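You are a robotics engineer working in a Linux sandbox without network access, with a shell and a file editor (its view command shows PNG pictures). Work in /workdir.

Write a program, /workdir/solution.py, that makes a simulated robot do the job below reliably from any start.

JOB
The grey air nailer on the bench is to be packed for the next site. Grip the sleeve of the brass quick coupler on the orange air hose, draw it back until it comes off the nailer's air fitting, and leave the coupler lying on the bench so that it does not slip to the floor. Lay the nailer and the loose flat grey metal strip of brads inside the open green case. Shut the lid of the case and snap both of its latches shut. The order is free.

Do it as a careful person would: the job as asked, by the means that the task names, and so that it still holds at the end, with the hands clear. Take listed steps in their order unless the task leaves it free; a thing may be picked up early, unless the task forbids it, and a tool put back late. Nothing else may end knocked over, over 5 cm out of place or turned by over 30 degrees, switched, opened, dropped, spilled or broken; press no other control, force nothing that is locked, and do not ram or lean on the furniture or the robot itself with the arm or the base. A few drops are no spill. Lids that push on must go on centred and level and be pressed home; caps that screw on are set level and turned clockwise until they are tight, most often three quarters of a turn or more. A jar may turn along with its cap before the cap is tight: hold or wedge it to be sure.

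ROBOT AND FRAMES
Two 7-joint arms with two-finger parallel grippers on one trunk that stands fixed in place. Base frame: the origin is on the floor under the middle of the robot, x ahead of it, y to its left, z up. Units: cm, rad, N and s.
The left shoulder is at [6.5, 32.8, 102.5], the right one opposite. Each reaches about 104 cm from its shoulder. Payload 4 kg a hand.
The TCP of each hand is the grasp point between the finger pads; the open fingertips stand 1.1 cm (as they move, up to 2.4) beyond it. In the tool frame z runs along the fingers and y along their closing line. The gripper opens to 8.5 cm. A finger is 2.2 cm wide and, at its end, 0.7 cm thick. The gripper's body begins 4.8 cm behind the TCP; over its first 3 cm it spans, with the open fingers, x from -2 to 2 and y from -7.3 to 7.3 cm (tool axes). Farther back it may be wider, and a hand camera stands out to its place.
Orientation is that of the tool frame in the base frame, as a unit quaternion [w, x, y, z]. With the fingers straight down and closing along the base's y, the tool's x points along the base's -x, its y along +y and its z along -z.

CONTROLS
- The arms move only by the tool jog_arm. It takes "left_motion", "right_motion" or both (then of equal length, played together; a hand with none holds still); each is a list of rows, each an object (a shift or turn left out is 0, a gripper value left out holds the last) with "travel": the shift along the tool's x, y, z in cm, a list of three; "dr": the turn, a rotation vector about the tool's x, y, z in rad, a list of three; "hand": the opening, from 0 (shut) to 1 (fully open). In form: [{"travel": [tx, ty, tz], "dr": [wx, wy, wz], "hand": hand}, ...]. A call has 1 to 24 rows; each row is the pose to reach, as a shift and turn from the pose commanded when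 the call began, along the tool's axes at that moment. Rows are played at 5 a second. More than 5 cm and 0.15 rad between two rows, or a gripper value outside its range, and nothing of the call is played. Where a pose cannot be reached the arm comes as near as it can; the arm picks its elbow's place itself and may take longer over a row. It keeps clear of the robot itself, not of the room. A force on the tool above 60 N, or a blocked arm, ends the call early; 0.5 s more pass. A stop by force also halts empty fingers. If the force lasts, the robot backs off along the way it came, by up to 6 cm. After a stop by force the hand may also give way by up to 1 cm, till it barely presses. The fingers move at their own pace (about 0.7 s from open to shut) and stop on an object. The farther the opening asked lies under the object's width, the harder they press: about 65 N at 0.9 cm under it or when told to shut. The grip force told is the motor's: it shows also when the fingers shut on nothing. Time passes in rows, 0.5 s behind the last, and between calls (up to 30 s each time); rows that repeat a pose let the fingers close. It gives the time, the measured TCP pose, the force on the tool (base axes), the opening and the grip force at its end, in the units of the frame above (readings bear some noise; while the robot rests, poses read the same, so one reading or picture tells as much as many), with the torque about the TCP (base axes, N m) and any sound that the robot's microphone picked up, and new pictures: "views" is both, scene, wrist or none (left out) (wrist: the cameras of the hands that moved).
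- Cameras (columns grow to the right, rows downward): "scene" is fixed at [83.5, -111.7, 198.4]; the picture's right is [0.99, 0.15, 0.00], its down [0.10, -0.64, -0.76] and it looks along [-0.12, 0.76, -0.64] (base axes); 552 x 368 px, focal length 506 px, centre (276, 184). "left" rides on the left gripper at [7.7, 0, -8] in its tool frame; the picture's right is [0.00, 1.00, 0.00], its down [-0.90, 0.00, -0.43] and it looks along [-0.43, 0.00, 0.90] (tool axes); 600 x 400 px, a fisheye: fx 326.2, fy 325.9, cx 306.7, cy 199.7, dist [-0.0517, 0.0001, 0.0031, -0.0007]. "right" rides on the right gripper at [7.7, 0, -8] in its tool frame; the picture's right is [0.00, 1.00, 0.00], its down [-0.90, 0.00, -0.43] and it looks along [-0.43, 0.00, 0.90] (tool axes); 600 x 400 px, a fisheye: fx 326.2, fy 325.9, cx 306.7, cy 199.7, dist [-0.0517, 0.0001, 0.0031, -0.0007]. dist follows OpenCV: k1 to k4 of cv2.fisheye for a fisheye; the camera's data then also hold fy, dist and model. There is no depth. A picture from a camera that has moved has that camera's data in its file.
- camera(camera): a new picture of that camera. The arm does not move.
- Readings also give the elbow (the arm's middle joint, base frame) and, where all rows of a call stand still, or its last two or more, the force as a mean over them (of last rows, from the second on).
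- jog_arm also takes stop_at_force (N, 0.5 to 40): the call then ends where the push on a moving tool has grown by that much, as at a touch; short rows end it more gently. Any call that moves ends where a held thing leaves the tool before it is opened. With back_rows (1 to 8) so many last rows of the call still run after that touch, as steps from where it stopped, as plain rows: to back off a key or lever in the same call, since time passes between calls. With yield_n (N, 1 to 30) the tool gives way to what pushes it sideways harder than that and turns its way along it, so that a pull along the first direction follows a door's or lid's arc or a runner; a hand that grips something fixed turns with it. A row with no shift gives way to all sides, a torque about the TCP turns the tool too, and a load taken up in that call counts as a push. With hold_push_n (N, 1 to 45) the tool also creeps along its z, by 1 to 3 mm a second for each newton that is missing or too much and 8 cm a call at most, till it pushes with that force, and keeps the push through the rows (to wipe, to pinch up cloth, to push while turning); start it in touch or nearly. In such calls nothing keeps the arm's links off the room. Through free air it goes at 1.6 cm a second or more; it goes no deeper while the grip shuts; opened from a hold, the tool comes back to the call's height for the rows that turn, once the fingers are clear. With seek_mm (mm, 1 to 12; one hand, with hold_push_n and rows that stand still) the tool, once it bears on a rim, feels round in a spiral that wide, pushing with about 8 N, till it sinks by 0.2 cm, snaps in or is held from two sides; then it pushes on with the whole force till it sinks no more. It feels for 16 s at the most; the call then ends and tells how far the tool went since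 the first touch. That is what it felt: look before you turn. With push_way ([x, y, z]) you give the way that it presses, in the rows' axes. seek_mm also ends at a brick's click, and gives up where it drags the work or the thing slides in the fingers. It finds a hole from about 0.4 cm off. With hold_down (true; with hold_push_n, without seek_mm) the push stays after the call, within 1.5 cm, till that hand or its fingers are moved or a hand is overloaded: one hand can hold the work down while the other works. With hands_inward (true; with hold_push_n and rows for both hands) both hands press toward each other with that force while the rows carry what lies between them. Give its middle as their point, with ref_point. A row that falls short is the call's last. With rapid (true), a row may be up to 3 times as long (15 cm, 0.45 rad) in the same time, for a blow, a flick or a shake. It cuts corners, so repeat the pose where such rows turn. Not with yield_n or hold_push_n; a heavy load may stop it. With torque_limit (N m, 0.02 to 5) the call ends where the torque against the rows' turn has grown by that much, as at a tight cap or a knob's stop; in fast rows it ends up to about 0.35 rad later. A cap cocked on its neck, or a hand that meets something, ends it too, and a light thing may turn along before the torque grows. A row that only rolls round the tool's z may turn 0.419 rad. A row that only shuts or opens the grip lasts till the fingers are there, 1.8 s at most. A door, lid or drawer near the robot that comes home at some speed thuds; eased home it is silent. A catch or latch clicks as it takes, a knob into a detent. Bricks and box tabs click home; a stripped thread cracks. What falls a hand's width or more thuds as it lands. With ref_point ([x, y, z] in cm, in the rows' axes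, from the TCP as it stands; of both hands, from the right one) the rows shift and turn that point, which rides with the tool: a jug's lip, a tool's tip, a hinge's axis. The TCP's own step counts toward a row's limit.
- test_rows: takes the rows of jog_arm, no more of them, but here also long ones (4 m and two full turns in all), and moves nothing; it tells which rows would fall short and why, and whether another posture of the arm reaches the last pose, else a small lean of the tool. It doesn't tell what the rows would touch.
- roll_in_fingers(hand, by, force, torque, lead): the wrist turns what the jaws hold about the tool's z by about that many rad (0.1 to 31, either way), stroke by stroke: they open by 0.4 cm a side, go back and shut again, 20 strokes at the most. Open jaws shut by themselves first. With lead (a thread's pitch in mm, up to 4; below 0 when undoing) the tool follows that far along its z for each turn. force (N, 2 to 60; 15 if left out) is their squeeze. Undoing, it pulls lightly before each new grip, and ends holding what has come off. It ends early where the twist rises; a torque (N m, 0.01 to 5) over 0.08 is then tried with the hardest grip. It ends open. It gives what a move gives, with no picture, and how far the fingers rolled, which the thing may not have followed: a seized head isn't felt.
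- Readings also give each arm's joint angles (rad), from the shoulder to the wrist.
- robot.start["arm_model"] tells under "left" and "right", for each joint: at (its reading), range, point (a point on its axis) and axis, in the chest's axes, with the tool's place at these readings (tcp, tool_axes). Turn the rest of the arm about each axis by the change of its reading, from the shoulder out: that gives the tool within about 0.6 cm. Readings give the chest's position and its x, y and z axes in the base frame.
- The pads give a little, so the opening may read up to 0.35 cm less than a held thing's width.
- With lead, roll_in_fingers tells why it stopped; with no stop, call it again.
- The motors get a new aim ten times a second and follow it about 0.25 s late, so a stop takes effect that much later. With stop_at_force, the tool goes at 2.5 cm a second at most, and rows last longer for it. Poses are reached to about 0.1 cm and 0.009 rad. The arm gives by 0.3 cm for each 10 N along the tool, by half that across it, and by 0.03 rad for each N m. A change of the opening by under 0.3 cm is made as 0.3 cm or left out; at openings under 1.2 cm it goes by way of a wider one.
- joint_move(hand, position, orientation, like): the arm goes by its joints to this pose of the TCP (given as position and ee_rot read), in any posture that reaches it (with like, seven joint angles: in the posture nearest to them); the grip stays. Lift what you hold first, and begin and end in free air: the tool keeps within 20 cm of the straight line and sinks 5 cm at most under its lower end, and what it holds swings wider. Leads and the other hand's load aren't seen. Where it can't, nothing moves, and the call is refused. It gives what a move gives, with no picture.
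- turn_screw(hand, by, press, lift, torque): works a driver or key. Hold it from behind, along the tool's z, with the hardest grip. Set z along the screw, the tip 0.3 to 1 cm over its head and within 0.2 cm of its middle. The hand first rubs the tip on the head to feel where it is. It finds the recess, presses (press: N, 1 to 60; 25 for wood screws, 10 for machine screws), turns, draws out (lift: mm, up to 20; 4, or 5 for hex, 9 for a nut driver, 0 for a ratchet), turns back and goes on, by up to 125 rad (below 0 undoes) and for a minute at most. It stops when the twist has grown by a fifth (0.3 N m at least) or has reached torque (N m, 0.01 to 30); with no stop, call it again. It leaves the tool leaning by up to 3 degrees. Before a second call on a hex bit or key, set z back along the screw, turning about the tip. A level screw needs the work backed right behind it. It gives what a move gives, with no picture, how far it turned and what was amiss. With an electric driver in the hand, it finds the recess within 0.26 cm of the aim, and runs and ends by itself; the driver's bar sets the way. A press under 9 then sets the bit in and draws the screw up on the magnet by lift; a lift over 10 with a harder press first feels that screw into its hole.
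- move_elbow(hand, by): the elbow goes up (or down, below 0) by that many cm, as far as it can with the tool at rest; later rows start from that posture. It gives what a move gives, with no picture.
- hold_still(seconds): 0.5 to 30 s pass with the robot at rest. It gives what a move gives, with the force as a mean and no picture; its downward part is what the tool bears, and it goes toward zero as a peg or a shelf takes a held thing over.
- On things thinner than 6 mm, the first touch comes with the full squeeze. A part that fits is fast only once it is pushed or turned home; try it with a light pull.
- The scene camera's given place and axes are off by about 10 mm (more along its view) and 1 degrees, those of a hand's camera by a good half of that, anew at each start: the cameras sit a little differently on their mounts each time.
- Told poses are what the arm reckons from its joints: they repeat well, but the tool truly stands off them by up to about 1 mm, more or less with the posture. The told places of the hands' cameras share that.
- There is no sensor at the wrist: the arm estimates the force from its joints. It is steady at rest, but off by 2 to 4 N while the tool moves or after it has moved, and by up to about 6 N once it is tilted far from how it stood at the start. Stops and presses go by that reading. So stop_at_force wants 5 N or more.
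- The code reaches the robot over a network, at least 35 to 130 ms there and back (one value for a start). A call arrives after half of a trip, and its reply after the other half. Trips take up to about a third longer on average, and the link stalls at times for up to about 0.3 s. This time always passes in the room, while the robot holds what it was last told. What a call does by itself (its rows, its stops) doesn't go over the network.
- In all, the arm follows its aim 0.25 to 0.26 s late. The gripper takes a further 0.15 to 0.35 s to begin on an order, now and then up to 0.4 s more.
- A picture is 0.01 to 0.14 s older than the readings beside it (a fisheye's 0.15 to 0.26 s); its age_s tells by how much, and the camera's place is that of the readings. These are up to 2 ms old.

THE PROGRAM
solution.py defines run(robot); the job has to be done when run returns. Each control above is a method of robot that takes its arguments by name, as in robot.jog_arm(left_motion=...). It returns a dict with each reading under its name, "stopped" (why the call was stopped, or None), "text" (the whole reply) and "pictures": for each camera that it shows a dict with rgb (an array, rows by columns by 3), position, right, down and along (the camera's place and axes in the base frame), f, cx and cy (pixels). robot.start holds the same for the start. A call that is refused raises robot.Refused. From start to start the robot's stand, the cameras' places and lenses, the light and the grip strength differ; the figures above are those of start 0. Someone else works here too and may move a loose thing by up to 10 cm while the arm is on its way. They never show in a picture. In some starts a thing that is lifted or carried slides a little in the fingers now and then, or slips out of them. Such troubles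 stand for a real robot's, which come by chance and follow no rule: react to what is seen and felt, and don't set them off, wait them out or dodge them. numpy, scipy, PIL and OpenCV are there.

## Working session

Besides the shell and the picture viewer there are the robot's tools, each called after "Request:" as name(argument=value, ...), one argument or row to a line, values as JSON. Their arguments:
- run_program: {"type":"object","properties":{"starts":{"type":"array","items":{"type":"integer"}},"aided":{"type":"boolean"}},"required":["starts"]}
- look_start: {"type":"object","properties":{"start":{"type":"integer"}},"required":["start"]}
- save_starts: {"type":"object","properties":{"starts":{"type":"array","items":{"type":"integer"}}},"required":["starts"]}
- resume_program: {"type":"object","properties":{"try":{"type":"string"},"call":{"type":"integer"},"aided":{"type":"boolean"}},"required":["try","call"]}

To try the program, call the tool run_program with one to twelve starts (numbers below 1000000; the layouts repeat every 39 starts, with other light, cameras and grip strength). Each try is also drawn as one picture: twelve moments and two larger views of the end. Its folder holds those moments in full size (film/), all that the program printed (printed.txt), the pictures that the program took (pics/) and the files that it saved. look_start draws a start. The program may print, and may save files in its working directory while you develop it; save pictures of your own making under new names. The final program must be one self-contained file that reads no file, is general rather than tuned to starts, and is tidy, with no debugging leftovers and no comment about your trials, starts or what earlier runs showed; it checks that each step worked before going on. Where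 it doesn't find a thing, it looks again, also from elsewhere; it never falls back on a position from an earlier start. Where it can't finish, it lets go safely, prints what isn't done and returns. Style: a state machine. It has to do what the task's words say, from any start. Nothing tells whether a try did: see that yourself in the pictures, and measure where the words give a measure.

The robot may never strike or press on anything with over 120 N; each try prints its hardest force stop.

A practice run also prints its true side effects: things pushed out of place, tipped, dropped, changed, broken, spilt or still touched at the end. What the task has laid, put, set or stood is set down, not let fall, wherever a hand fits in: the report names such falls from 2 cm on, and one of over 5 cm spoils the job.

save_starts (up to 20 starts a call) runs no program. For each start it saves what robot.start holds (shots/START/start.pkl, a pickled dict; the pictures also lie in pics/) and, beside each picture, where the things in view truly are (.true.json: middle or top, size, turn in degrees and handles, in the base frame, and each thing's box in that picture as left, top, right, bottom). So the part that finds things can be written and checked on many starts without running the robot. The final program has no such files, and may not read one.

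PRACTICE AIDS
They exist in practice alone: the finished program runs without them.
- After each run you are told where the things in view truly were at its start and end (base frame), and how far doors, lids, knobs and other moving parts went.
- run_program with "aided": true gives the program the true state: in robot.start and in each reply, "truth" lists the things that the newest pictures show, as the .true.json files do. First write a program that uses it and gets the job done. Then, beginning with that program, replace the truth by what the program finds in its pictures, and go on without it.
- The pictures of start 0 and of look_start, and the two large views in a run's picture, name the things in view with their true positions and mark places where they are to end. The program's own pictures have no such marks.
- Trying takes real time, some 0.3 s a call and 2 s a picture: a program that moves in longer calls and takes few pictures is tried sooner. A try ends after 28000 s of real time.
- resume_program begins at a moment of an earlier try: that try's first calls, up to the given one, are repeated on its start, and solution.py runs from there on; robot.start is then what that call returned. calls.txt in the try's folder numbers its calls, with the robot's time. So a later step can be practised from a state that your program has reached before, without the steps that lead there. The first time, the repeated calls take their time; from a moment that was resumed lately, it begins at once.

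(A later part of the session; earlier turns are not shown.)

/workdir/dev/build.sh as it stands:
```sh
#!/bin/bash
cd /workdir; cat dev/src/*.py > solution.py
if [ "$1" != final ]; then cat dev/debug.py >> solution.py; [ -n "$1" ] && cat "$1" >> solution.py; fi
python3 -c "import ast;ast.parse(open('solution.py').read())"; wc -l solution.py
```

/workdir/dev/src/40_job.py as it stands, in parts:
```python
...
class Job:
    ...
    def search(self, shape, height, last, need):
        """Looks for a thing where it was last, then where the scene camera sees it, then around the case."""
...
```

View /workdir/view/m.png

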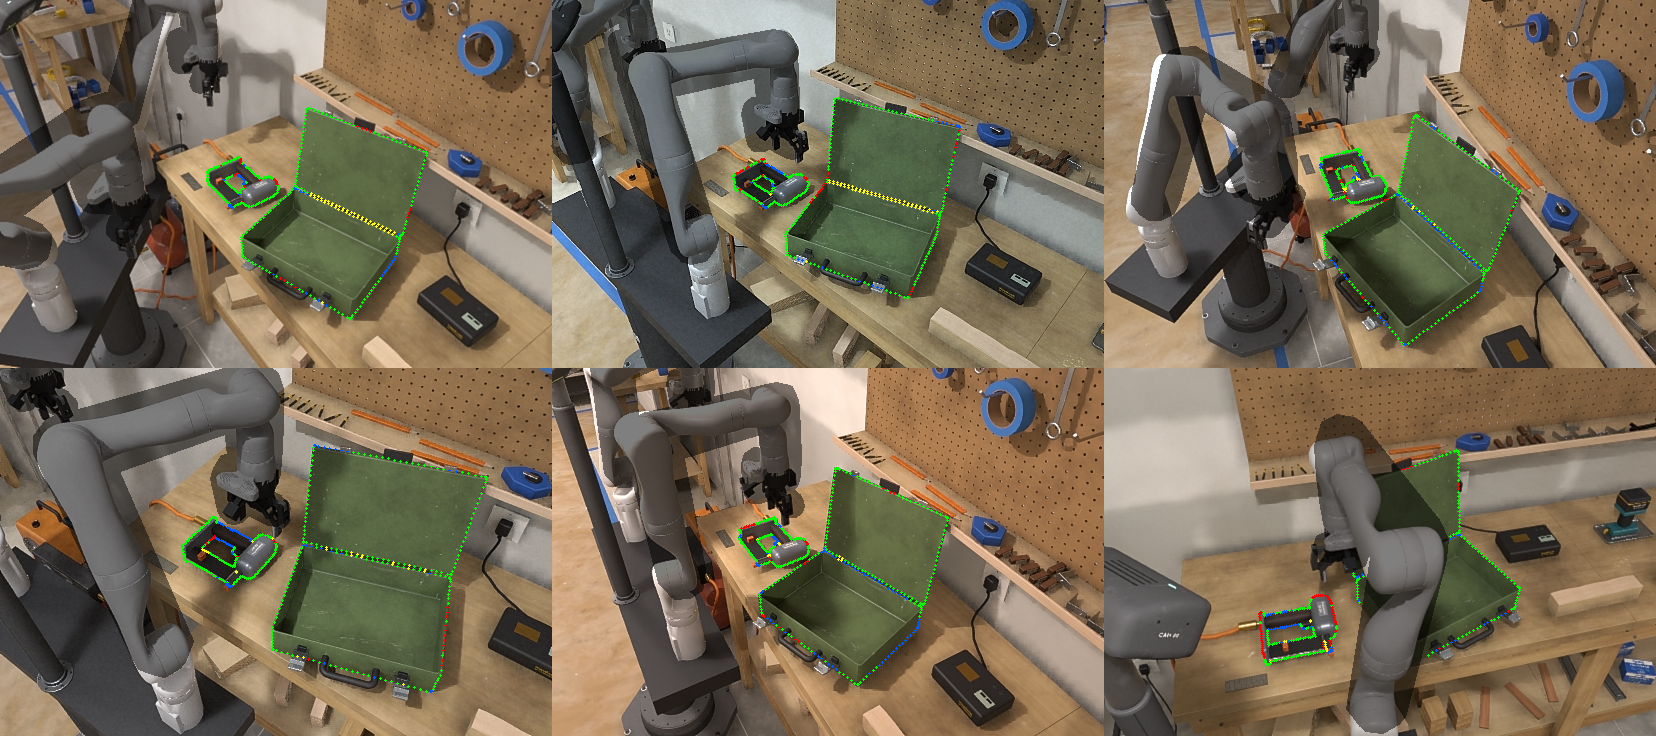

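```bash
cd /workdir; cat > dev/dist.py <<'EOF'
import sys,re,glob,numpy as np
for pat in sys.argv[1:]:
  for d in sorted(glob.glob(f'/workdir/runs/{pat}*')):
    st='';last={};ev=[];first=True;hand=None;rel={}
    for l in open(d+'/trace.txt'):
        m=re.match(r'== (\w+)',l)
        if m: st=m[1]
        m=re.search(r' r p=\[([^]]*)\].* w=(\S+) g=(\S+)',l)
        if m: hand=np.array(eval(m[1])); g=float(m[3])
        m=re.match(r'\s+truth (.*?) \[(.*)\] (\S+) (\S+)',l)
        if m:
            k=m[1]; p=np.array(eval(m[2]))
            free={'brad strip':('slide_strip','stow_strip'),'brad nailer':('stow_nailer','uncouple'),'air hose coupler':('uncouple',),'sanding case':()}[k]
            if k in last and st not in free and np.linalg.norm(p-last[k])>1.2: ev.append((st,k,(p-last[k]).round(1).tolist()))
            last[k]=p
            if st in('stow_strip','stow_nailer') and k.split()[1]==st[5:] and g>8: rel.setdefault(k,[]).append((round(float(np.linalg.norm((p-hand)[:2])),1),round(float((p-hand)[2]),1)))
    print(d[14:],ev,{k:np.ptp(v,axis=0).round(1).tolist() for k,v in rel.items()})
EOF
python3 dev/dist.py 021 022 025 026
```

```text
021_start1 [] {'brad strip': [0.1, 0.2]}
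021_start2 [] {'brad strip': [0.0, 0.1], 'brad nailer': [0.1, 0.2]}
022_start1 [] {'brad strip': [0.1, 0.1], 'brad nailer': [0.0, 0.0]}
022_start3 [] {'brad strip': [0.1, 0.4], 'brad nailer': [0.2, 0.8]}
022_start4 [] {'brad strip': [0.1, 0.1], 'brad nailer': [0.1, 0.1]}
022_start5 [] {'brad strip': [0.3, 0.1], 'brad nailer': [0.1, 0.1]}
025_start10 [] {'brad strip': [0.0, 0.1], 'brad nailer': [0.1, 0.1]}
025_start4 [] {'brad strip': [0.1, 0.1], 'brad nailer': [0.2, 0.1]}
025_start6 [] {'brad strip': [0.1, 0.3], 'brad nailer': [0.1, 0.6]}
025_start7 [] {'brad strip': [0.1, 0.1], 'brad nailer': [0.2, 0.1]}
025_start8 [] {'brad strip': [0.1, 0.0], 'brad nailer': [0.2, 0.1]}
025_start9 [] {'brad strip': [0.0, 0.2], 'brad nailer': [0.2, 0.5]}
026_start11 [] {'brad strip': [0.1, 0.1], 'brad nailer': [0.2, 0.4]}
026_start12 [] {'brad strip': [0.1, 0.4], 'brad nailer': [0.1, 0.6]}
026_start13 [] {'brad strip': [0.2, 0.1], 'brad nailer': [0.1, 0.1]}
026_start14 [] {'brad strip': [0.1, 0.0], 'brad nailer': [0.1, 0.1]}
026_start15 [] {'brad strip': [0.1, 0.2], 'brad nailer': [0.1, 0.2]}
026_start16 [] {'brad strip': [0.2, 0.2], 'brad nailer': [0.1, 0.1]}
026_start17 [] {'brad strip': [0.2, 0.0], 'brad nailer': [0.0, 0.2]}
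026_start18 [] {'brad strip': [0.1, 0.0], 'brad nailer': [0.2, 0.2]}
026_start19 [] {'brad strip': [0.1, 0.1], 'brad nailer': [0.0, 0.2]}
026_start20 [] {'brad strip': [0.1, 0.1], 'brad nailer': [0.1, 0.1]}
026_start21 [] {'brad strip': [0.1, 0.1], 'brad nailer': [0.1, 0.1]}
026_start22 [] {'brad strip': [0.0, 0.1], 'brad nailer': [0.0, 0.2]}
```

```bash
cd /workdir; dev/build.sh; python3 -c "print([39*k+r for k,r in zip(range(101,9999,733),(0,1,2,3,4,5,6,7,8,9,10,12))])"
```

```text
1276 solution.py
[3939, 32527, 61115, 89703, 118291, 146879, 175467, 204055, 232643, 261231, 289819, 318408]
```

Request:
run_program(
  starts=[3939,32527,61115,89703,118291,146879,175467,204055,232643,261231,289819,318408],
)

```text
start 3939: the program ran to its end; ended at 371 s after 229 calls; force stops 0; side effects: none; picture: runs/034_start3939/film.png
truly, at the start (base frame, cm): air hose coupler middle [44.6, 25.4, 93.0], turned -135.0 degrees; brad nailer middle [50.5, 13.9, 93.0], turned -135.0 degrees; sanding case middle [77.3, -14.4, 94.2], turned -27.0 degrees; brad strip middle [32.5, 15.6, 90.1], turned 135.0 degrees; sanding case lid middle [85.8, 2.4, 111.7], turned to 100.0 degrees (shut 0.0, open 100.0); sanding case latch middle [61.3, -21.9, 95.7], turned to 70.0 degrees (shut 0.0, open 70.0); sanding case latch middle [80.6, -31.7, 95.7], turned to 70.0 degrees (shut 0.0, open 70.0); nailer magazine cover middle [44.9, 10.5, 93.8], slid to 0.0 (shut 0.0, open 12.5); driver bit middle [67.9, 37.0, 121.5], turned 46.0 degrees; nailer trigger middle [52.7, 12.7, 93.0], slid to -0.0 (shut 0.0, open 0.7); driver bit middle [69.9, 36.2, 121.5], turned 34.0 degrees; driver bit middle [71.6, 34.6, 121.5], turned 43.0 degrees; driver bit middle [73.4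, 32.9, 121.5], turned 40.0 degrees; driver bit middle [74.5, 30.6, 121.5], turned 42.0 degrees; nailer safety nose middle [48.8, 2.1, 93.0], slid to -0.0 (shut 0.0, open 0.7); driver bit middle [79.0, 26.2, 121.5], turned 21.0 degrees
truly, at the end (base frame, cm): air hose coupler middle [41.6, 28.0, 91.4], turned -135.0 degrees; brad nailer middle [73.2, -10.0, 93.4], turned -26.0 degrees; sanding case middle [77.3, -14.4, 94.2], turned -27.0 degrees; sanding case lid middle [78.5, -12.1, 99.2], turned to -0.0 degrees (shut 0.0, open 100.0); sanding case latch middle [62.3, -20.1, 98.3], turned to 0.0 degrees (shut 0.0, open 70.0); sanding case latch middle [81.6, -29.8, 98.3], turned to 0.0 degrees (shut 0.0, open 70.0); driver bit middle [67.9, 37.0, 121.5], turned 46.0 degrees
truly, parts that move: sanding case lid turns from 0 (shut) to 100 (open) degrees: 100 at the start, -0 to 100 on the way, -0 at the end; sanding case latch turns from 0 (shut) to 70 (open) degrees: 70 at the start, 70 to 70 on the way, 70 at the end; sanding case latch turns from 0 (shut) to 70 (open) degrees: 70 at the start, 1 to 70 on the way, 1 at the end; nailer magazine cover slides from 0 (shut) to 125 (open) mm: 0 at the start, 0 to 0 on the way, 0 at the end; nailer trigger slides from 0 (shut) to 7 (open) mm: -0 at the start, -0 to -0 on the way, -0 at the end; nailer safety nose slides from 0 (shut) to 7 (open) mm: -0 at the start, -0 to -0 on the way, -0 at the end; sanding case latch turns from 0 (shut) to 70 (open) degrees: 3.9 at the start, 0 to 4.4 on the way, 0 at the end; sanding case latch turns from 0 (shut) to 70 (open) degrees: -0 at the start, -0 to -0 on the way, 0 at the end
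the nailer is packed

start 32527: the program ran to its end; ended at 401 s after 228 calls; force stops 0; side effects: none; picture: runs/034_start32527/film.png
truly, at the start (base frame, cm): air hose coupler middle [44.5, -8.5, 93.0], turned -180.0 degrees; brad nailer middle [40.5, -20.9, 93.0], turned -180.0 degrees; sanding case middle [39.5, -59.8, 94.2], turned -72.0 degrees; brad strip middle [29.0, -7.0, 90.1], turned 90.0 degrees; sanding case lid middle [57.4, -54.0, 111.7], turned to 100.0 degrees (shut 0.0, open 100.0); sanding case latch middle [22.9, -53.9, 95.7], turned to 70.0 degrees (shut 0.0, open 70.0); sanding case latch middle [29.5, -74.4, 95.7], turned to 70.0 degrees (shut 0.0, open 70.0); nailer safety nose middle [31.0, -28.0, 93.0], slid to -0.0 (shut 0.0, open 0.7); nailer trigger middle [41.2, -23.3, 93.0], slid to -0.0 (shut 0.0, open 0.7); nailer magazine cover middle [34.2, -19.4, 93.8], slid to 0.0 (shut 0.0, open 12.5); driver bit middle [69.3, -35.4, 121.5], turned 7.0 degrees; driver bit middle [69.4, -32.3, 121.5], turned -24.0 degrees; driver bit middle [69.3, -26.1, 121.5], turned -3.0 degrees; driver bit middle [70.3, -28.6, 121.5], turned 19.0 degrees; driver bit middle [70.2, -23.6, 121.5], turned -5.0 degrees; driver bit middle [70.1, -21.2, 121.5], turned -2.0 degrees
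truly, at the end (base frame, cm): air hose coupler middle [44.2, -4.7, 91.4], turned -180.0 degrees; sanding case middle [39.5, -59.8, 94.2], turned -72.0 degrees; sanding case lid middle [41.9, -59.0, 99.2], turned to -0.0 degrees (shut 0.0, open 100.0); sanding case latch middle [24.9, -53.2, 98.3], turned to 0.0 degrees (shut 0.0, open 70.0); sanding case latch middle [31.5, -73.7, 98.3], turned to 0.0 degrees (shut 0.0, open 70.0)
truly, parts that move: sanding case lid turns from 0 (shut) to 100 (open) degrees: 100 at the start, -0 to 100 on the way, -0 at the end; sanding case latch turns from 0 (shut) to 70 (open) degrees: 70 at the start, -0 to 70 on the way, -0 at the end; sanding case latch turns from 0 (shut) to 70 (open) degrees: 70 at the start, -0 to 70 on the way, 0 at the end; nailer safety nose slides from 0 (shut) to 7 (open) mm: -0 at the start, -0 to -0 on the way, -0 at the end; nailer trigger slides from 0 (shut) to 7 (open) mm: -0 at the start, -0 to -0 on the way, -0 at the end; nailer magazine cover slides from 0 (shut) to 125 (open) mm: 0 at the start, 0 to 0 on the way, 0 at the end; sanding case latch turns from 0 (shut) to 70 (open) degrees: 0 at the start, 0 to 0 on the way, 0 at the end
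the nailer is packed

start 61115: the program ran to its end; ended at 383 s after 230 calls; force stops 0; side effects: none; picture: runs/034_start61115/film.png
truly, at the start (base frame, cm): air hose coupler middle [41.0, 21.9, 93.0], turned -135.0 degrees; brad nailer middle [46.9, 10.3, 93.0], turned -135.0 degrees; sanding case middle [73.7, -17.9, 94.2], turned -27.0 degrees; brad strip middle [29.0, 12.0, 90.1], turned 135.0 degrees; sanding case lid middle [82.3, -1.1, 111.7], turned to 100.0 degrees (shut 0.0, open 100.0); sanding case latch middle [57.8, -25.5, 95.7], turned to 70.0 degrees (shut 0.0, open 70.0); sanding case latch middle [77.0, -35.3, 95.7], turned to 70.0 degrees (shut 0.0, open 70.0); driver bit middle [64.4, 33.5, 121.5], turned 46.0 degrees; driver bit middle [66.4, 32.7, 121.5], turned 34.0 degrees; driver bit middle [68.1, 31.0, 121.5], turned 43.0 degrees; nailer magazine cover middle [41.4, 7.0, 93.8], slid to 0.0 (shut 0.0, open 12.5); nailer trigger middle [49.2, 9.2, 93.0], slid to -0.0 (shut 0.0, open 0.7); driver bit middle [69.9, 29.4, 121.5], turned 40.0 degrees; driver bit middle [71.0, 27.1, 121.5], turned 42.0 degrees; driver bit middle [73.5, 25.9, 121.5], turned 64.0 degrees; nailer safety nose middle [45.3, -1.4, 93.0], slid to -0.0 (shut 0.0, open 0.7)
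truly, at the end (base frame, cm): air hose coupler middle [38.1, 24.5, 91.4], turned -135.0 degrees; sanding case middle [73.8, -17.8, 94.2], turned -27.0 degrees; sanding case lid middle [75.0, -15.6, 99.2], turned to -0.0 degrees (shut 0.0, open 100.0); sanding case latch middle [58.8, -23.5, 98.3], turned to 0.0 degrees (shut 0.0, open 70.0); sanding case latch middle [78.1, -33.3, 98.3], turned to 0.0 degrees (shut 0.0, open 70.0); driver bit middle [64.4, 33.5, 121.5], turned 46.0 degrees; driver bit middle [66.4, 32.7, 121.5], turned 34.0 degrees
truly, parts that move: sanding case lid turns from 0 (shut) to 100 (open) degrees: 100 at the start, -0 to 100 on the way, -0 at the end; sanding case latch turns from 0 (shut) to 70 (open) degrees: 70 at the start, 70 to 70 on the way, 70 at the end; sanding case latch turns from 0 (shut) to 70 (open) degrees: 70 at the start, 70 to 70 on the way, 70 at the end; nailer magazine cover slides from 0 (shut) to 125 (open) mm: 0 at the start, 0 to 0 on the way, 0 at the end; nailer trigger slides from 0 (shut) to 7 (open) mm: -0 at the start, -0 to -0 on the way, -0 at the end; nailer safety nose slides from 0 (shut) to 7 (open) mm: -0 at the start, -0 to -0 on the way, -0 at the end; sanding case latch turns from 0 (shut) to 70 (open) degrees: 3.9 at the start, 2.3 to 4.4 on the way, 2.3 at the end; sanding case latch turns from 0 (shut) to 70 (open) degrees: 70 at the start, 70 to 70 on the way, 70 at the end
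the nailer is packed

start 89703: the program ran to its end; ended at 385 s after 232 calls; force stops 0; side effects: none; picture: runs/034_start89703/film.png
truly, at the start (base frame, cm): air hose coupler middle [44.6, 25.4, 93.0], turned -135.0 degrees; brad nailer middle [50.5, 13.9, 93.0], turned -135.0 degrees; sanding case middle [77.3, -14.4, 94.2], turned -27.0 degrees; brad strip middle [32.5, 15.6, 90.1], turned 135.0 degrees; sanding case lid middle [85.8, 2.4, 111.7], turned to 100.0 degrees (shut 0.0, open 100.0); sanding case latch middle [61.3, -21.9, 95.7], turned to 70.0 degrees (shut 0.0, open 70.0); sanding case latch middle [80.6, -31.7, 95.7], turned to 70.0 degrees (shut 0.0, open 70.0); nailer magazine cover middle [44.9, 10.5, 93.8], slid to 0.0 (shut 0.0, open 12.5); driver bit middle [67.9, 37.0, 121.5], turned 46.0 degrees; nailer trigger middle [52.7, 12.7, 93.0], slid to -0.0 (shut 0.0, open 0.7); driver bit middle [69.9, 36.2, 121.5], turned 34.0 degrees; driver bit middle [71.6, 34.6, 121.5], turned 43.0 degrees; driver bit middle [73.4, 32.9, 121.5], turned 40.0 degrees; driver bit middle [74.5, 30.6, 121.5], turned 42.0 degrees; nailer safety nose middle [48.8, 2.1, 93.0], slid to -0.0 (shut 0.0, open 0.7); driver bit middle [77.0, 29.5, 121.5], turned 64.0 degrees
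truly, at the end (base frame, cm): air hose coupler middle [41.8, 28.1, 91.4], turned -135.0 degrees; brad nailer middle [73.3, -9.7, 93.4], turned -26.0 degrees; sanding case middle [77.5, -14.3, 94.2], turned -27.0 degrees; sanding case lid middle [78.6, -12.0, 99.2], turned to -0.0 degrees (shut 0.0, open 100.0); sanding case latch middle [62.5, -20.1, 98.3], turned to 0.0 degrees (shut 0.0, open 70.0); sanding case latch middle [81.8, -29.8, 98.3], turned to 0.0 degrees (shut 0.0, open 70.0); driver bit middle [67.9, 37.0, 121.5], turned 46.0 degrees
truly, parts that move: sanding case lid turns from 0 (shut) to 100 (open) degrees: 100 at the start, -0 to 100 on the way, -0 at the end; sanding case latch turns from 0 (shut) to 70 (open) degrees: 70 at the start, -0 to 70 on the way, 0 at the end; sanding case latch turns from 0 (shut) to 70 (open) degrees: 70 at the start, 4.1 to 70 on the way, 4.4 at the end; nailer magazine cover slides from 0 (shut) to 125 (open) mm: 0 at the start, 0 to 0 on the way, 0 at the end; nailer trigger slides from 0 (shut) to 7 (open) mm: -0 at the start, -0 to -0 on the way, -0 at the end; nailer safety nose slides from 0 (shut) to 7 (open) mm: -0 at the start, -0 to -0 on the way, -0 at the end; sanding case latch turns from 0 (shut) to 70 (open) degrees: 0 at the start, 0 to 0 on the way, 0 at the end; sanding case latch turns from 0 (shut) to 70 (open) degrees: 4.4 at the start, -0 to 4.4 on the way, 0 at the end
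the nailer is packed

start 118291: the program ran to its end; ended at 392 s after 228 calls; force stops 0; side effects: none; picture: runs/034_start118291/film.png
truly, at the start (base frame, cm): air hose coupler middle [44.5, -8.5, 93.0], turned -180.0 degrees; brad nailer middle [40.5, -20.9, 93.0], turned -180.0 degrees; sanding case middle [39.5, -59.8, 94.2], turned -72.0 degrees; brad strip middle [29.0, -7.0, 90.1], turned 90.0 degrees; sanding case lid middle [57.4, -54.0, 111.7], turned to 100.0 degrees (shut 0.0, open 100.0); sanding case latch middle [22.9, -53.9, 95.7], turned to 70.0 degrees (shut 0.0, open 70.0); sanding case latch middle [29.5, -74.4, 95.7], turned to 70.0 degrees (shut 0.0, open 70.0); nailer safety nose middle [31.0, -28.0, 93.0], slid to -0.0 (shut 0.0, open 0.7); nailer trigger middle [41.2, -23.3, 93.0], slid to -0.0 (shut 0.0, open 0.7); nailer magazine cover middle [34.2, -19.4, 93.8], slid to 0.0 (shut 0.0, open 12.5); driver bit middle [69.4, -32.3, 121.5], turned -24.0 degrees; carpenter pencil middle [74.4, -43.4, 121.6], turned -88.0 degrees; carpenter pencil middle [68.5, -61.7, 121.6], turned -84.0 degrees
truly, at the end (base frame, cm): air hose coupler middle [44.1, -4.7, 91.4], turned -180.0 degrees; brad nailer middle [39.7, -54.6, 93.4], turned -162.0 degrees; sanding case middle [39.5, -59.8, 94.2], turned -72.0 degrees; sanding case lid middle [41.9, -59.0, 99.2], turned to -0.0 degrees (shut 0.0, open 100.0); sanding case latch middle [24.8, -53.2, 98.3], turned to 0.0 degrees (shut 0.0, open 70.0); sanding case latch middle [31.5, -73.8, 98.3], turned to 0.0 degrees (shut 0.0, open 70.0)
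truly, parts that move: sanding case lid turns from 0 (shut) to 100 (open) degrees: 100 at the start, -0 to 100 on the way, -0 at the end; sanding case latch turns from 0 (shut) to 70 (open) degrees: 70 at the start, 0 to 70 on the way, 0 at the end; sanding case latch turns from 0 (shut) to 70 (open) degrees: 70 at the start, -0 to 70 on the way, 0 at the end; nailer safety nose slides from 0 (shut) to 7 (open) mm: -0 at the start, -0 to -0 on the way, -0 at the end; nailer trigger slides from 0 (shut) to 7 (open) mm: -0 at the start, -0 to -0 on the way, -0 at the end; nailer magazine cover slides from 0 (shut) to 125 (open) mm: 0 at the start, 0 to 0 on the way, 0 at the end
the nailer is packed

start 146879: the program ran to its end; ended at 375 s after 230 calls; force stops 0; side effects: none; picture: runs/034_start146879/film.png
truly, at the start (base frame, cm): air hose coupler middle [41.0, 21.9, 93.0], turned -135.0 degrees; brad nailer middle [46.9, 10.3, 93.0], turned -135.0 degrees; sanding case middle [73.7, -17.9, 94.2], turned -27.0 degrees; brad strip middle [29.0, 12.0, 90.1], turned 135.0 degrees; sanding case lid middle [82.3, -1.1, 111.7], turned to 100.0 degrees (shut 0.0, open 100.0); sanding case latch middle [57.8, -25.5, 95.7], turned to 70.0 degrees (shut 0.0, open 70.0); sanding case latch middle [77.0, -35.3, 95.7], turned to 70.0 degrees (shut 0.0, open 70.0); driver bit middle [64.4, 33.5, 121.5], turned 46.0 degrees; driver bit middle [66.4, 32.7, 121.5], turned 34.0 degrees; driver bit middle [68.1, 31.0, 121.5], turned 43.0 degrees; nailer magazine cover middle [41.4, 7.0, 93.8], slid to 0.0 (shut 0.0, open 12.5); nailer trigger middle [49.2, 9.2, 93.0], slid to -0.0 (shut 0.0, open 0.7); driver bit middle [69.9, 29.4, 121.5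], turned 40.0 degrees; driver bit middle [71.0, 27.1, 121.5], turned 42.0 degrees; driver bit middle [73.5, 25.9, 121.5], turned 64.0 degrees; nailer safety nose middle [45.3, -1.4, 93.0], slid to -0.0 (shut 0.0, open 0.7)
truly, at the end (base frame, cm): air hose coupler middle [38.1, 24.5, 91.4], turned -135.0 degrees; sanding case middle [73.8, -17.9, 94.2], turned -27.0 degrees; sanding case lid middle [74.9, -15.6, 99.2], turned to -0.0 degrees (shut 0.0, open 100.0); sanding case latch middle [58.8, -23.6, 98.3], turned to 0.0 degrees (shut 0.0, open 70.0); sanding case latch middle [78.0, -33.4, 98.3], turned to 0.0 degrees (shut 0.0, open 70.0); driver bit middle [64.4, 33.5, 121.5], turned 46.0 degrees; driver bit middle [66.4, 32.7, 121.5], turned 34.0 degrees
truly, parts that move: sanding case lid turns from 0 (shut) to 100 (open) degrees: 100 at the start, -0 to 100 on the way, -0 at the end; sanding case latch turns from 0 (shut) to 70 (open) degrees: 70 at the start, 3.1 to 70 on the way, 3.2 at the end; sanding case latch turns from 0 (shut) to 70 (open) degrees: 70 at the start, 4 to 70 on the way, 4 at the end; nailer magazine cover slides from 0 (shut) to 125 (open) mm: 0 at the start, 0 to 0 on the way, 0 at the end; nailer trigger slides from 0 (shut) to 7 (open) mm: -0 at the start, -0 to -0 on the way, -0 at the end; nailer safety nose slides from 0 (shut) to 7 (open) mm: -0 at the start, -0 to -0 on the way, -0 at the end; sanding case latch turns from 0 (shut) to 70 (open) degrees: 0.6 at the start, 0 to 0.6 on the way, 0 at the end; sanding case latch turns from 0 (shut) to 70 (open) degrees: 70 at the start, -0 to 70 on the way, 0 at the end
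the nailer is packed

start 175467: the program ran to its end; ended at 379 s after 231 calls; force stops 0; side effects: none; picture: runs/034_start175467/film.png
truly, at the start (base frame, cm): air hose coupler middle [44.6, 25.4, 93.0], turned -135.0 degrees; brad nailer middle [50.5, 13.9, 93.0], turned -135.0 degrees; sanding case middle [77.3, -14.4, 94.2], turned -27.0 degrees; brad strip middle [32.5, 15.6, 90.1], turned 135.0 degrees; sanding case lid middle [85.8, 2.4, 111.7], turned to 100.0 degrees (shut 0.0, open 100.0); sanding case latch middle [61.3, -21.9, 95.7], turned to 70.0 degrees (shut 0.0, open 70.0); sanding case latch middle [80.6, -31.7, 95.7], turned to 70.0 degrees (shut 0.0, open 70.0); nailer magazine cover middle [44.9, 10.5, 93.8], slid to 0.0 (shut 0.0, open 12.5); driver bit middle [67.9, 37.0, 121.5], turned 46.0 degrees; nailer trigger middle [52.7, 12.7, 93.0], slid to -0.0 (shut 0.0, open 0.7); driver bit middle [69.9, 36.2, 121.5], turned 34.0 degrees; driver bit middle [71.6, 34.6, 121.5], turned 43.0 degrees; driver bit middle [73.4, 32.9, 121.5], turned 40.0 degrees; driver bit middle [74.5, 30.6, 121.5], turned 42.0 degrees; nailer safety nose middle [48.8, 2.1, 93.0], slid to -0.0 (shut 0.0, open 0.7); driver bit middle [77.0, 29.5, 121.5], turned 64.0 degrees
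truly, at the end (base frame, cm): air hose coupler middle [41.6, 28.1, 91.4], turned -134.0 degrees; brad nailer middle [73.0, -10.0, 93.4], turned -27.0 degrees; sanding case middle [77.3, -14.2, 94.2], turned -27.0 degrees; sanding case lid middle [78.4, -12.0, 99.2], turned to -0.0 degrees (shut 0.0, open 100.0); sanding case latch middle [62.2, -19.9, 98.3], turned to 0.0 degrees (shut 0.0, open 70.0); sanding case latch middle [81.5, -29.7, 98.3], turned to -0.0 degrees (shut 0.0, open 70.0); driver bit middle [67.9, 37.0, 121.5], turned 46.0 degrees
truly, parts that move: sanding case lid turns from 0 (shut) to 100 (open) degrees: 100 at the start, -0 to 100 on the way, -0 at the end; sanding case latch turns from 0 (shut) to 70 (open) degrees: 70 at the start, 70 to 70 on the way, 70 at the end; sanding case latch turns from 0 (shut) to 70 (open) degrees: 70 at the start, 70 to 70 on the way, 70 at the end; nailer magazine cover slides from 0 (shut) to 125 (open) mm: 0 at the start, 0 to 0 on the way, 0 at the end; nailer trigger slides from 0 (shut) to 7 (open) mm: -0 at the start, -0 to -0 on the way, -0 at the end; nailer safety nose slides from 0 (shut) to 7 (open) mm: -0 at the start, -0 to -0 on the way, -0 at the end; sanding case latch turns from 0 (shut) to 70 (open) degrees: 70 at the start, 0 to 70 on the way, 0 at the end; sanding case latch turns from 0 (shut) to 70 (open) degrees: 70 at the start, 1.4 to 70 on the way, 1.4 at the end
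the nailer is packed

start 204055: the program ran to its end; ended at 402 s after 230 calls; force stops 0; side effects: none; picture: runs/034_start204055/film.png
truly, at the start (base frame, cm): air hose coupler middle [44.5, -8.5, 93.0], turned -180.0 degrees; brad nailer middle [40.5, -20.9, 93.0], turned -180.0 degrees; sanding case middle [39.5, -59.8, 94.2], turned -72.0 degrees; brad strip middle [29.0, -7.0, 90.1], turned 90.0 degrees; sanding case lid middle [57.4, -54.0, 111.7], turned to 100.0 degrees (shut 0.0, open 100.0); sanding case latch middle [22.9, -53.9, 95.7], turned to 70.0 degrees (shut 0.0, open 70.0); sanding case latch middle [29.5, -74.4, 95.7], turned to 70.0 degrees (shut 0.0, open 70.0); nailer safety nose middle [31.0, -28.0, 93.0], slid to -0.0 (shut 0.0, open 0.7); nailer trigger middle [41.2, -23.3, 93.0], slid to -0.0 (shut 0.0, open 0.7); nailer magazine cover middle [34.2, -19.4, 93.8], slid to 0.0 (shut 0.0, open 12.5); carpenter pencil middle [74.4, -43.4, 121.6], turned -88.0 degrees; carpenter pencil middle [68.5, -61.7, 121.6], turned -84.0 degrees
truly, at the end (base frame, cm): air hose coupler middle [44.2, -4.7, 91.4], turned -180.0 degrees; brad nailer middle [40.4, -54.8, 93.4], turned -161.0 degrees; sanding case middle [39.9, -59.8, 94.2], turned -71.0 degrees; sanding case lid middle [42.3, -59.0, 99.2], turned to -0.0 degrees (shut 0.0, open 100.0); sanding case latch middle [25.2, -53.4, 98.3], turned to 0.0 degrees (shut 0.0, open 70.0); sanding case latch middle [32.1, -73.8, 98.3], turned to 0.0 degrees (shut 0.0, open 70.0)
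truly, parts that move: sanding case lid turns from 0 (shut) to 100 (open) degrees: 100 at the start, -0 to 100 on the way, -0 at the end; sanding case latch turns from 0 (shut) to 70 (open) degrees: 70 at the start, -0 to 70 on the way, 0 at the end; sanding case latch turns from 0 (shut) to 70 (open) degrees: 70 at the start, 4 to 70 on the way, 4 at the end; nailer safety nose slides from 0 (shut) to 7 (open) mm: -0 at the start, -0 to -0 on the way, -0 at the end; nailer trigger slides from 0 (shut) to 7 (open) mm: -0 at the start, -0 to -0 on the way, -0 at the end; nailer magazine cover slides from 0 (shut) to 125 (open) mm: 0 at the start, 0 to 0 on the way, 0 at the end; sanding case latch turns from 0 (shut) to 70 (open) degrees: 0 at the start, 0 to 0 on the way, 0 at the end; sanding case latch turns from 0 (shut) to 70 (open) degrees: 3.9 at the start, 3.9 to 3.9 on the way, 3.9 at the end
the nailer is packed

start 232643: the program ran to its end; ended at 394 s after 230 calls; force stops 0; side effects: none; picture: runs/034_start232643/film.png
truly, at the start (base frame, cm): air hose coupler middle [41.0, 21.9, 93.0], turned -135.0 degrees; brad nailer middle [46.9, 10.3, 93.0], turned -135.0 degrees; sanding case middle [73.7, -17.9, 94.2], turned -27.0 degrees; brad strip middle [29.0, 12.0, 90.1], turned 135.0 degrees; sanding case lid middle [82.3, -1.1, 111.7], turned to 100.0 degrees (shut 0.0, open 100.0); sanding case latch middle [57.8, -25.5, 95.7], turned to 70.0 degrees (shut 0.0, open 70.0); sanding case latch middle [77.0, -35.3, 95.7], turned to 70.0 degrees (shut 0.0, open 70.0); driver bit middle [64.4, 33.5, 121.5], turned 46.0 degrees; driver bit middle [66.4, 32.7, 121.5], turned 34.0 degrees; driver bit middle [68.1, 31.0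, 121.5], turned 43.0 degrees; nailer magazine cover middle [41.4, 7.0, 93.8], slid to 0.0 (shut 0.0, open 12.5); nailer trigger middle [49.2, 9.2, 93.0], slid to -0.0 (shut 0.0, open 0.7); driver bit middle [69.9, 29.4, 121.5], turned 40.0 degrees; driver bit middle [71.0, 27.1, 121.5], turned 42.0 degrees; driver bit middle [73.5, 25.9, 121.5], turned 64.0 degrees; nailer safety nose middle [45.3, -1.4, 93.0], slid to -0.0 (shut 0.0, open 0.7)
truly, at the end (base frame, cm): air hose coupler middle [38.1, 24.4, 91.4], turned -136.0 degrees; brad nailer middle [69.7, -13.0, 93.4], turned -27.0 degrees; sanding case middle [74.0, -17.7, 94.2], turned -27.0 degrees; sanding case lid middle [75.2, -15.5, 99.2], turned to -0.0 degrees (shut 0.0, open 100.0); sanding case latch middle [59.1, -23.5, 98.3], turned to 0.0 degrees (shut 0.0, open 70.0); sanding case latch middle [78.4, -33.2, 98.3], turned to 0.0 degrees (shut 0.0, open 70.0); driver bit middle [64.4, 33.5, 121.5], turned 46.0 degrees; driver bit middle [66.4, 32.7, 121.5], turned 34.0 degrees
truly, parts that move: sanding case lid turns from 0 (shut) to 100 (open) degrees: 100 at the start, -0 to 100 on the way, -0 at the end; sanding case latch turns from 0 (shut) to 70 (open) degrees: 70 at the start, 70 to 70 on the way, 70 at the end; sanding case latch turns from 0 (shut) to 70 (open) degrees: 70 at the start, 70 to 70 on the way, 70 at the end; nailer magazine cover slides from 0 (shut) to 125 (open) mm: 0 at the start, 0 to 0 on the way, 0 at the end; nailer trigger slides from 0 (shut) to 7 (open) mm: -0 at the start, -0 to -0 on the way, -0 at the end; nailer safety nose slides from 0 (shut) to 7 (open) mm: -0 at the start, -0 to -0 on the way, -0 at the end; sanding case latch turns from 0 (shut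) to 70 (open) degrees: 3.9 at the start, -0 to 4.4 on the way, 0 at the end; sanding case latch turns from 0 (shut) to 70 (open) degrees: 70 at the start, 70 to 70 on the way, 70 at the end
the nailer is packed

start 261231: the program ran to its end; ended at 399 s after 231 calls; force stops 0; side effects: none; picture: runs/034_start261231/film.png
truly, at the start (base frame, cm): air hose coupler middle [44.6, 25.4, 93.0], turned -135.0 degrees; brad nailer middle [50.5, 13.9, 93.0], turned -135.0 degrees; sanding case middle [77.3, -14.4, 94.2], turned -27.0 degrees; brad strip middle [32.5, 15.6, 90.1], turned 135.0 degrees; sanding case lid middle [85.8, 2.4, 111.7], turned to 100.0 degrees (shut 0.0, open 100.0); sanding case latch middle [61.3, -21.9, 95.7], turned to 70.0 degrees (shut 0.0, open 70.0); sanding case latch middle [80.6, -31.7, 95.7], turned to 70.0 degrees (shut 0.0, open 70.0); nailer magazine cover middle [44.9, 10.5, 93.8], slid to 0.0 (shut 0.0, open 12.5); driver bit middle [67.9, 37.0, 121.5], turned 46.0 degrees; nailer trigger middle [52.7, 12.7, 93.0], slid to -0.0 (shut 0.0, open 0.7); driver bit middle [69.9, 36.2, 121.5], turned 34.0 degrees; driver bit middle [71.6, 34.6, 121.5], turned 43.0 degrees; driver bit middle [73.4, 32.9, 121.5], turned 40.0 degrees; driver bit middle [74.5, 30.6, 121.5], turned 42.0 degrees; nailer safety nose middle [48.8, 2.1, 93.0], slid to -0.0 (shut 0.0, open 0.7); driver bit middle [77.0, 29.5, 121.5], turned 64.0 degrees
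truly, at the end (base frame, cm): air hose coupler middle [41.7, 28.0, 91.4], turned -135.0 degrees; brad nailer middle [73.0, -10.0, 93.4], turned -27.0 degrees; sanding case middle [77.3, -14.4, 94.2], turned -27.0 degrees; sanding case lid middle [78.4, -12.1, 99.2], turned to -0.0 degrees (shut 0.0, open 100.0); sanding case latch middle [62.3, -20.1, 98.3], turned to 0.0 degrees (shut 0.0, open 70.0); sanding case latch middle [81.5, -29.9, 98.3], turned to 0.0 degrees (shut 0.0, open 70.0); driver bit middle [67.9, 37.0, 121.5], turned 46.0 degrees
truly, parts that move: sanding case lid turns from 0 (shut) to 100 (open) degrees: 100 at the start, -0 to 100 on the way, -0 at the end; sanding case latch turns from 0 (shut) to 70 (open) degrees: 70 at the start, 4.2 to 70 on the way, 4.4 at the end; sanding case latch turns from 0 (shut) to 70 (open) degrees: 70 at the start, 0 to 70 on the way, 0 at the end; nailer magazine cover slides from 0 (shut) to 125 (open) mm: 0 at the start, 0 to 0 on the way, 0 at the end; nailer trigger slides from 0 (shut) to 7 (open) mm: -0 at the start, -0 to -0 on the way, -0 at the end; nailer safety nose slides from 0 (shut) to 7 (open) mm: -0 at the start, -0 to -0 on the way, -0 at the end; sanding case latch turns from 0 (shut) to 70 (open) degrees: 0 at the start, 0 to 0 on the way, 0 at the end
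the nailer is packed

start 289819: the program ran to its end; ended at 393 s after 228 calls; force stops 0; side effects: none; picture: runs/034_start289819/film.png
truly, at the start (base frame, cm): air hose coupler middle [44.5, -8.5, 93.0], turned -180.0 degrees; brad nailer middle [40.5, -20.9, 93.0], turned -180.0 degrees; sanding case middle [39.5, -59.8, 94.2], turned -72.0 degrees; brad strip middle [29.0, -7.0, 90.1], turned 90.0 degrees; sanding case lid middle [57.4, -54.0, 111.7], turned to 100.0 degrees (shut 0.0, open 100.0); sanding case latch middle [22.9, -53.9, 95.7], turned to 70.0 degrees (shut 0.0, open 70.0); sanding case latch middle [29.5, -74.4, 95.7], turned to 70.0 degrees (shut 0.0, open 70.0); nailer safety nose middle [31.0, -28.0, 93.0], slid to -0.0 (shut 0.0, open 0.7); nailer trigger middle [41.2, -23.3, 93.0], slid to -0.0 (shut 0.0, open 0.7); nailer magazine cover middle [34.2, -19.4, 93.8], slid to 0.0 (shut 0.0, open 12.5); driver bit middle [69.3, -35.4, 121.5], turned 7.0 degrees; driver bit middle [69.4, -32.3, 121.5], turned -24.0 degrees; driver bit middle [70.2, -23.6, 121.5], turned -5.0 degrees; driver bit middle [70.1, -21.2, 121.5], turned -2.0 degrees; driver bit middle [70.1, -18.8, 121.5], turned -11.0 degrees; carpenter pencil middle [74.4, -43.4, 121.6], turned -88.0 degrees
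truly, at the end (base frame, cm): air hose coupler middle [44.2, -4.7, 91.4], turned -180.0 degrees; brad nailer middle [39.8, -54.6, 93.4], turned -162.0 degrees; sanding case middle [39.5, -59.8, 94.2], turned -72.0 degrees; sanding case lid middle [41.9, -59.0, 99.2], turned to -0.0 degrees (shut 0.0, open 100.0); sanding case latch middle [24.9, -53.2, 98.3], turned to 0.0 degrees (shut 0.0, open 70.0); sanding case latch middle [31.6, -73.8, 98.3], turned to 0.0 degrees (shut 0.0, open 70.0)
truly, parts that move: sanding case lid turns from 0 (shut) to 100 (open) degrees: 100 at the start, -0 to 100 on the way, -0 at the end; sanding case latch turns from 0 (shut) to 70 (open) degrees: 70 at the start, 0 to 70 on the way, 0 at the end; sanding case latch turns from 0 (shut) to 70 (open) degrees: 70 at the start, 0.8 to 70 on the way, 0.8 at the end; nailer safety nose slides from 0 (shut) to 7 (open) mm: -0 at the start, -0 to -0 on the way, -0 at the end; nailer trigger slides from 0 (shut) to 7 (open) mm: -0 at the start, -0 to -0 on the way, -0 at the end; nailer magazine cover slides from 0 (shut) to 125 (open) mm: 0 at the start, 0 to 0 on the way, 0 at the end; sanding case latch turns from 0 (shut) to 70 (open) degrees: 0 at the start, 0 to 0 on the way, 0 at the end; sanding case latch turns from 0 (shut) to 70 (open) degrees: -0 at the start, -0 to -0 on the way, 0 at the end
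the nailer is packed

start 318408: the program ran to its end; ended at 368 s after 231 calls; force stops 0; side effects: none; picture: runs/034_start318408/film.png
truly, at the start (base frame, cm): air hose coupler middle [44.6, 25.4, 93.0], turned -135.0 degrees; brad nailer middle [50.5, 13.9, 93.0], turned -135.0 degrees; sanding case middle [77.3, -14.4, 94.2], turned -27.0 degrees; brad strip middle [32.5, 15.6, 90.1], turned 135.0 degrees; sanding case lid middle [85.8, 2.4, 111.7], turned to 100.0 degrees (shut 0.0, open 100.0); sanding case latch middle [61.3, -21.9, 95.7], turned to 70.0 degrees (shut 0.0, open 70.0); sanding case latch middle [80.6, -31.7, 95.7], turned to 70.0 degrees (shut 0.0, open 70.0); nailer magazine cover middle [44.9, 10.5, 93.8], slid to 0.0 (shut 0.0, open 12.5); driver bit middle [67.9, 37.0, 121.5], turned 46.0 degrees; nailer trigger middle [52.7, 12.7, 93.0], slid to -0.0 (shut 0.0, open 0.7); driver bit middle [69.9, 36.2, 121.5], turned 34.0 degrees; driver bit middle [71.6, 34.6, 121.5], turned 43.0 degrees; driver bit middle [73.4, 32.9, 121.5], turned 40.0 degrees; driver bit middle [74.5, 30.6, 121.5], turned 42.0 degrees; nailer safety nose middle [48.8, 2.1, 93.0], slid to -0.0 (shut 0.0, open 0.7); driver bit middle [77.0, 29.5, 121.5], turned 64.0 degrees
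truly, at the end (base frame, cm): air hose coupler middle [41.6, 27.8, 91.4], turned -135.0 degrees; sanding case middle [77.3, -14.4, 94.2], turned -27.0 degrees; sanding case lid middle [78.4, -12.1, 99.2], turned to -0.0 degrees (shut 0.0, open 100.0); sanding case latch middle [62.3, -20.1, 98.3], turned to 0.0 degrees (shut 0.0, open 70.0); sanding case latch middle [81.5, -29.9, 98.3], turned to 0.0 degrees (shut 0.0, open 70.0); driver bit middle [67.9, 37.0, 121.5], turned 46.0 degrees
truly, parts that move: sanding case lid turns from 0 (shut) to 100 (open) degrees: 100 at the start, -0 to 100 on the way, -0 at the end; sanding case latch turns from 0 (shut) to 70 (open) degrees: 70 at the start, -0 to 70 on the way, 0 at the end; sanding case latch turns from 0 (shut) to 70 (open) degrees: 70 at the start, 0 to 70 on the way, 0 at the end; nailer magazine cover slides from 0 (shut) to 125 (open) mm: 0 at the start, 0 to 0 on the way, 0 at the end; nailer trigger slides from 0 (shut) to 7 (open) mm: -0 at the start, -0 to -0 on the way, -0 at the end; nailer safety nose slides from 0 (shut) to 7 (open) mm: -0 at the start, -0 to -0 on the way, -0 at the end; sanding case latch turns from 0 (shut) to 70 (open) degrees: 0 at the start, 0 to 0 on the way, 0 at the end
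the nailer is packed
```

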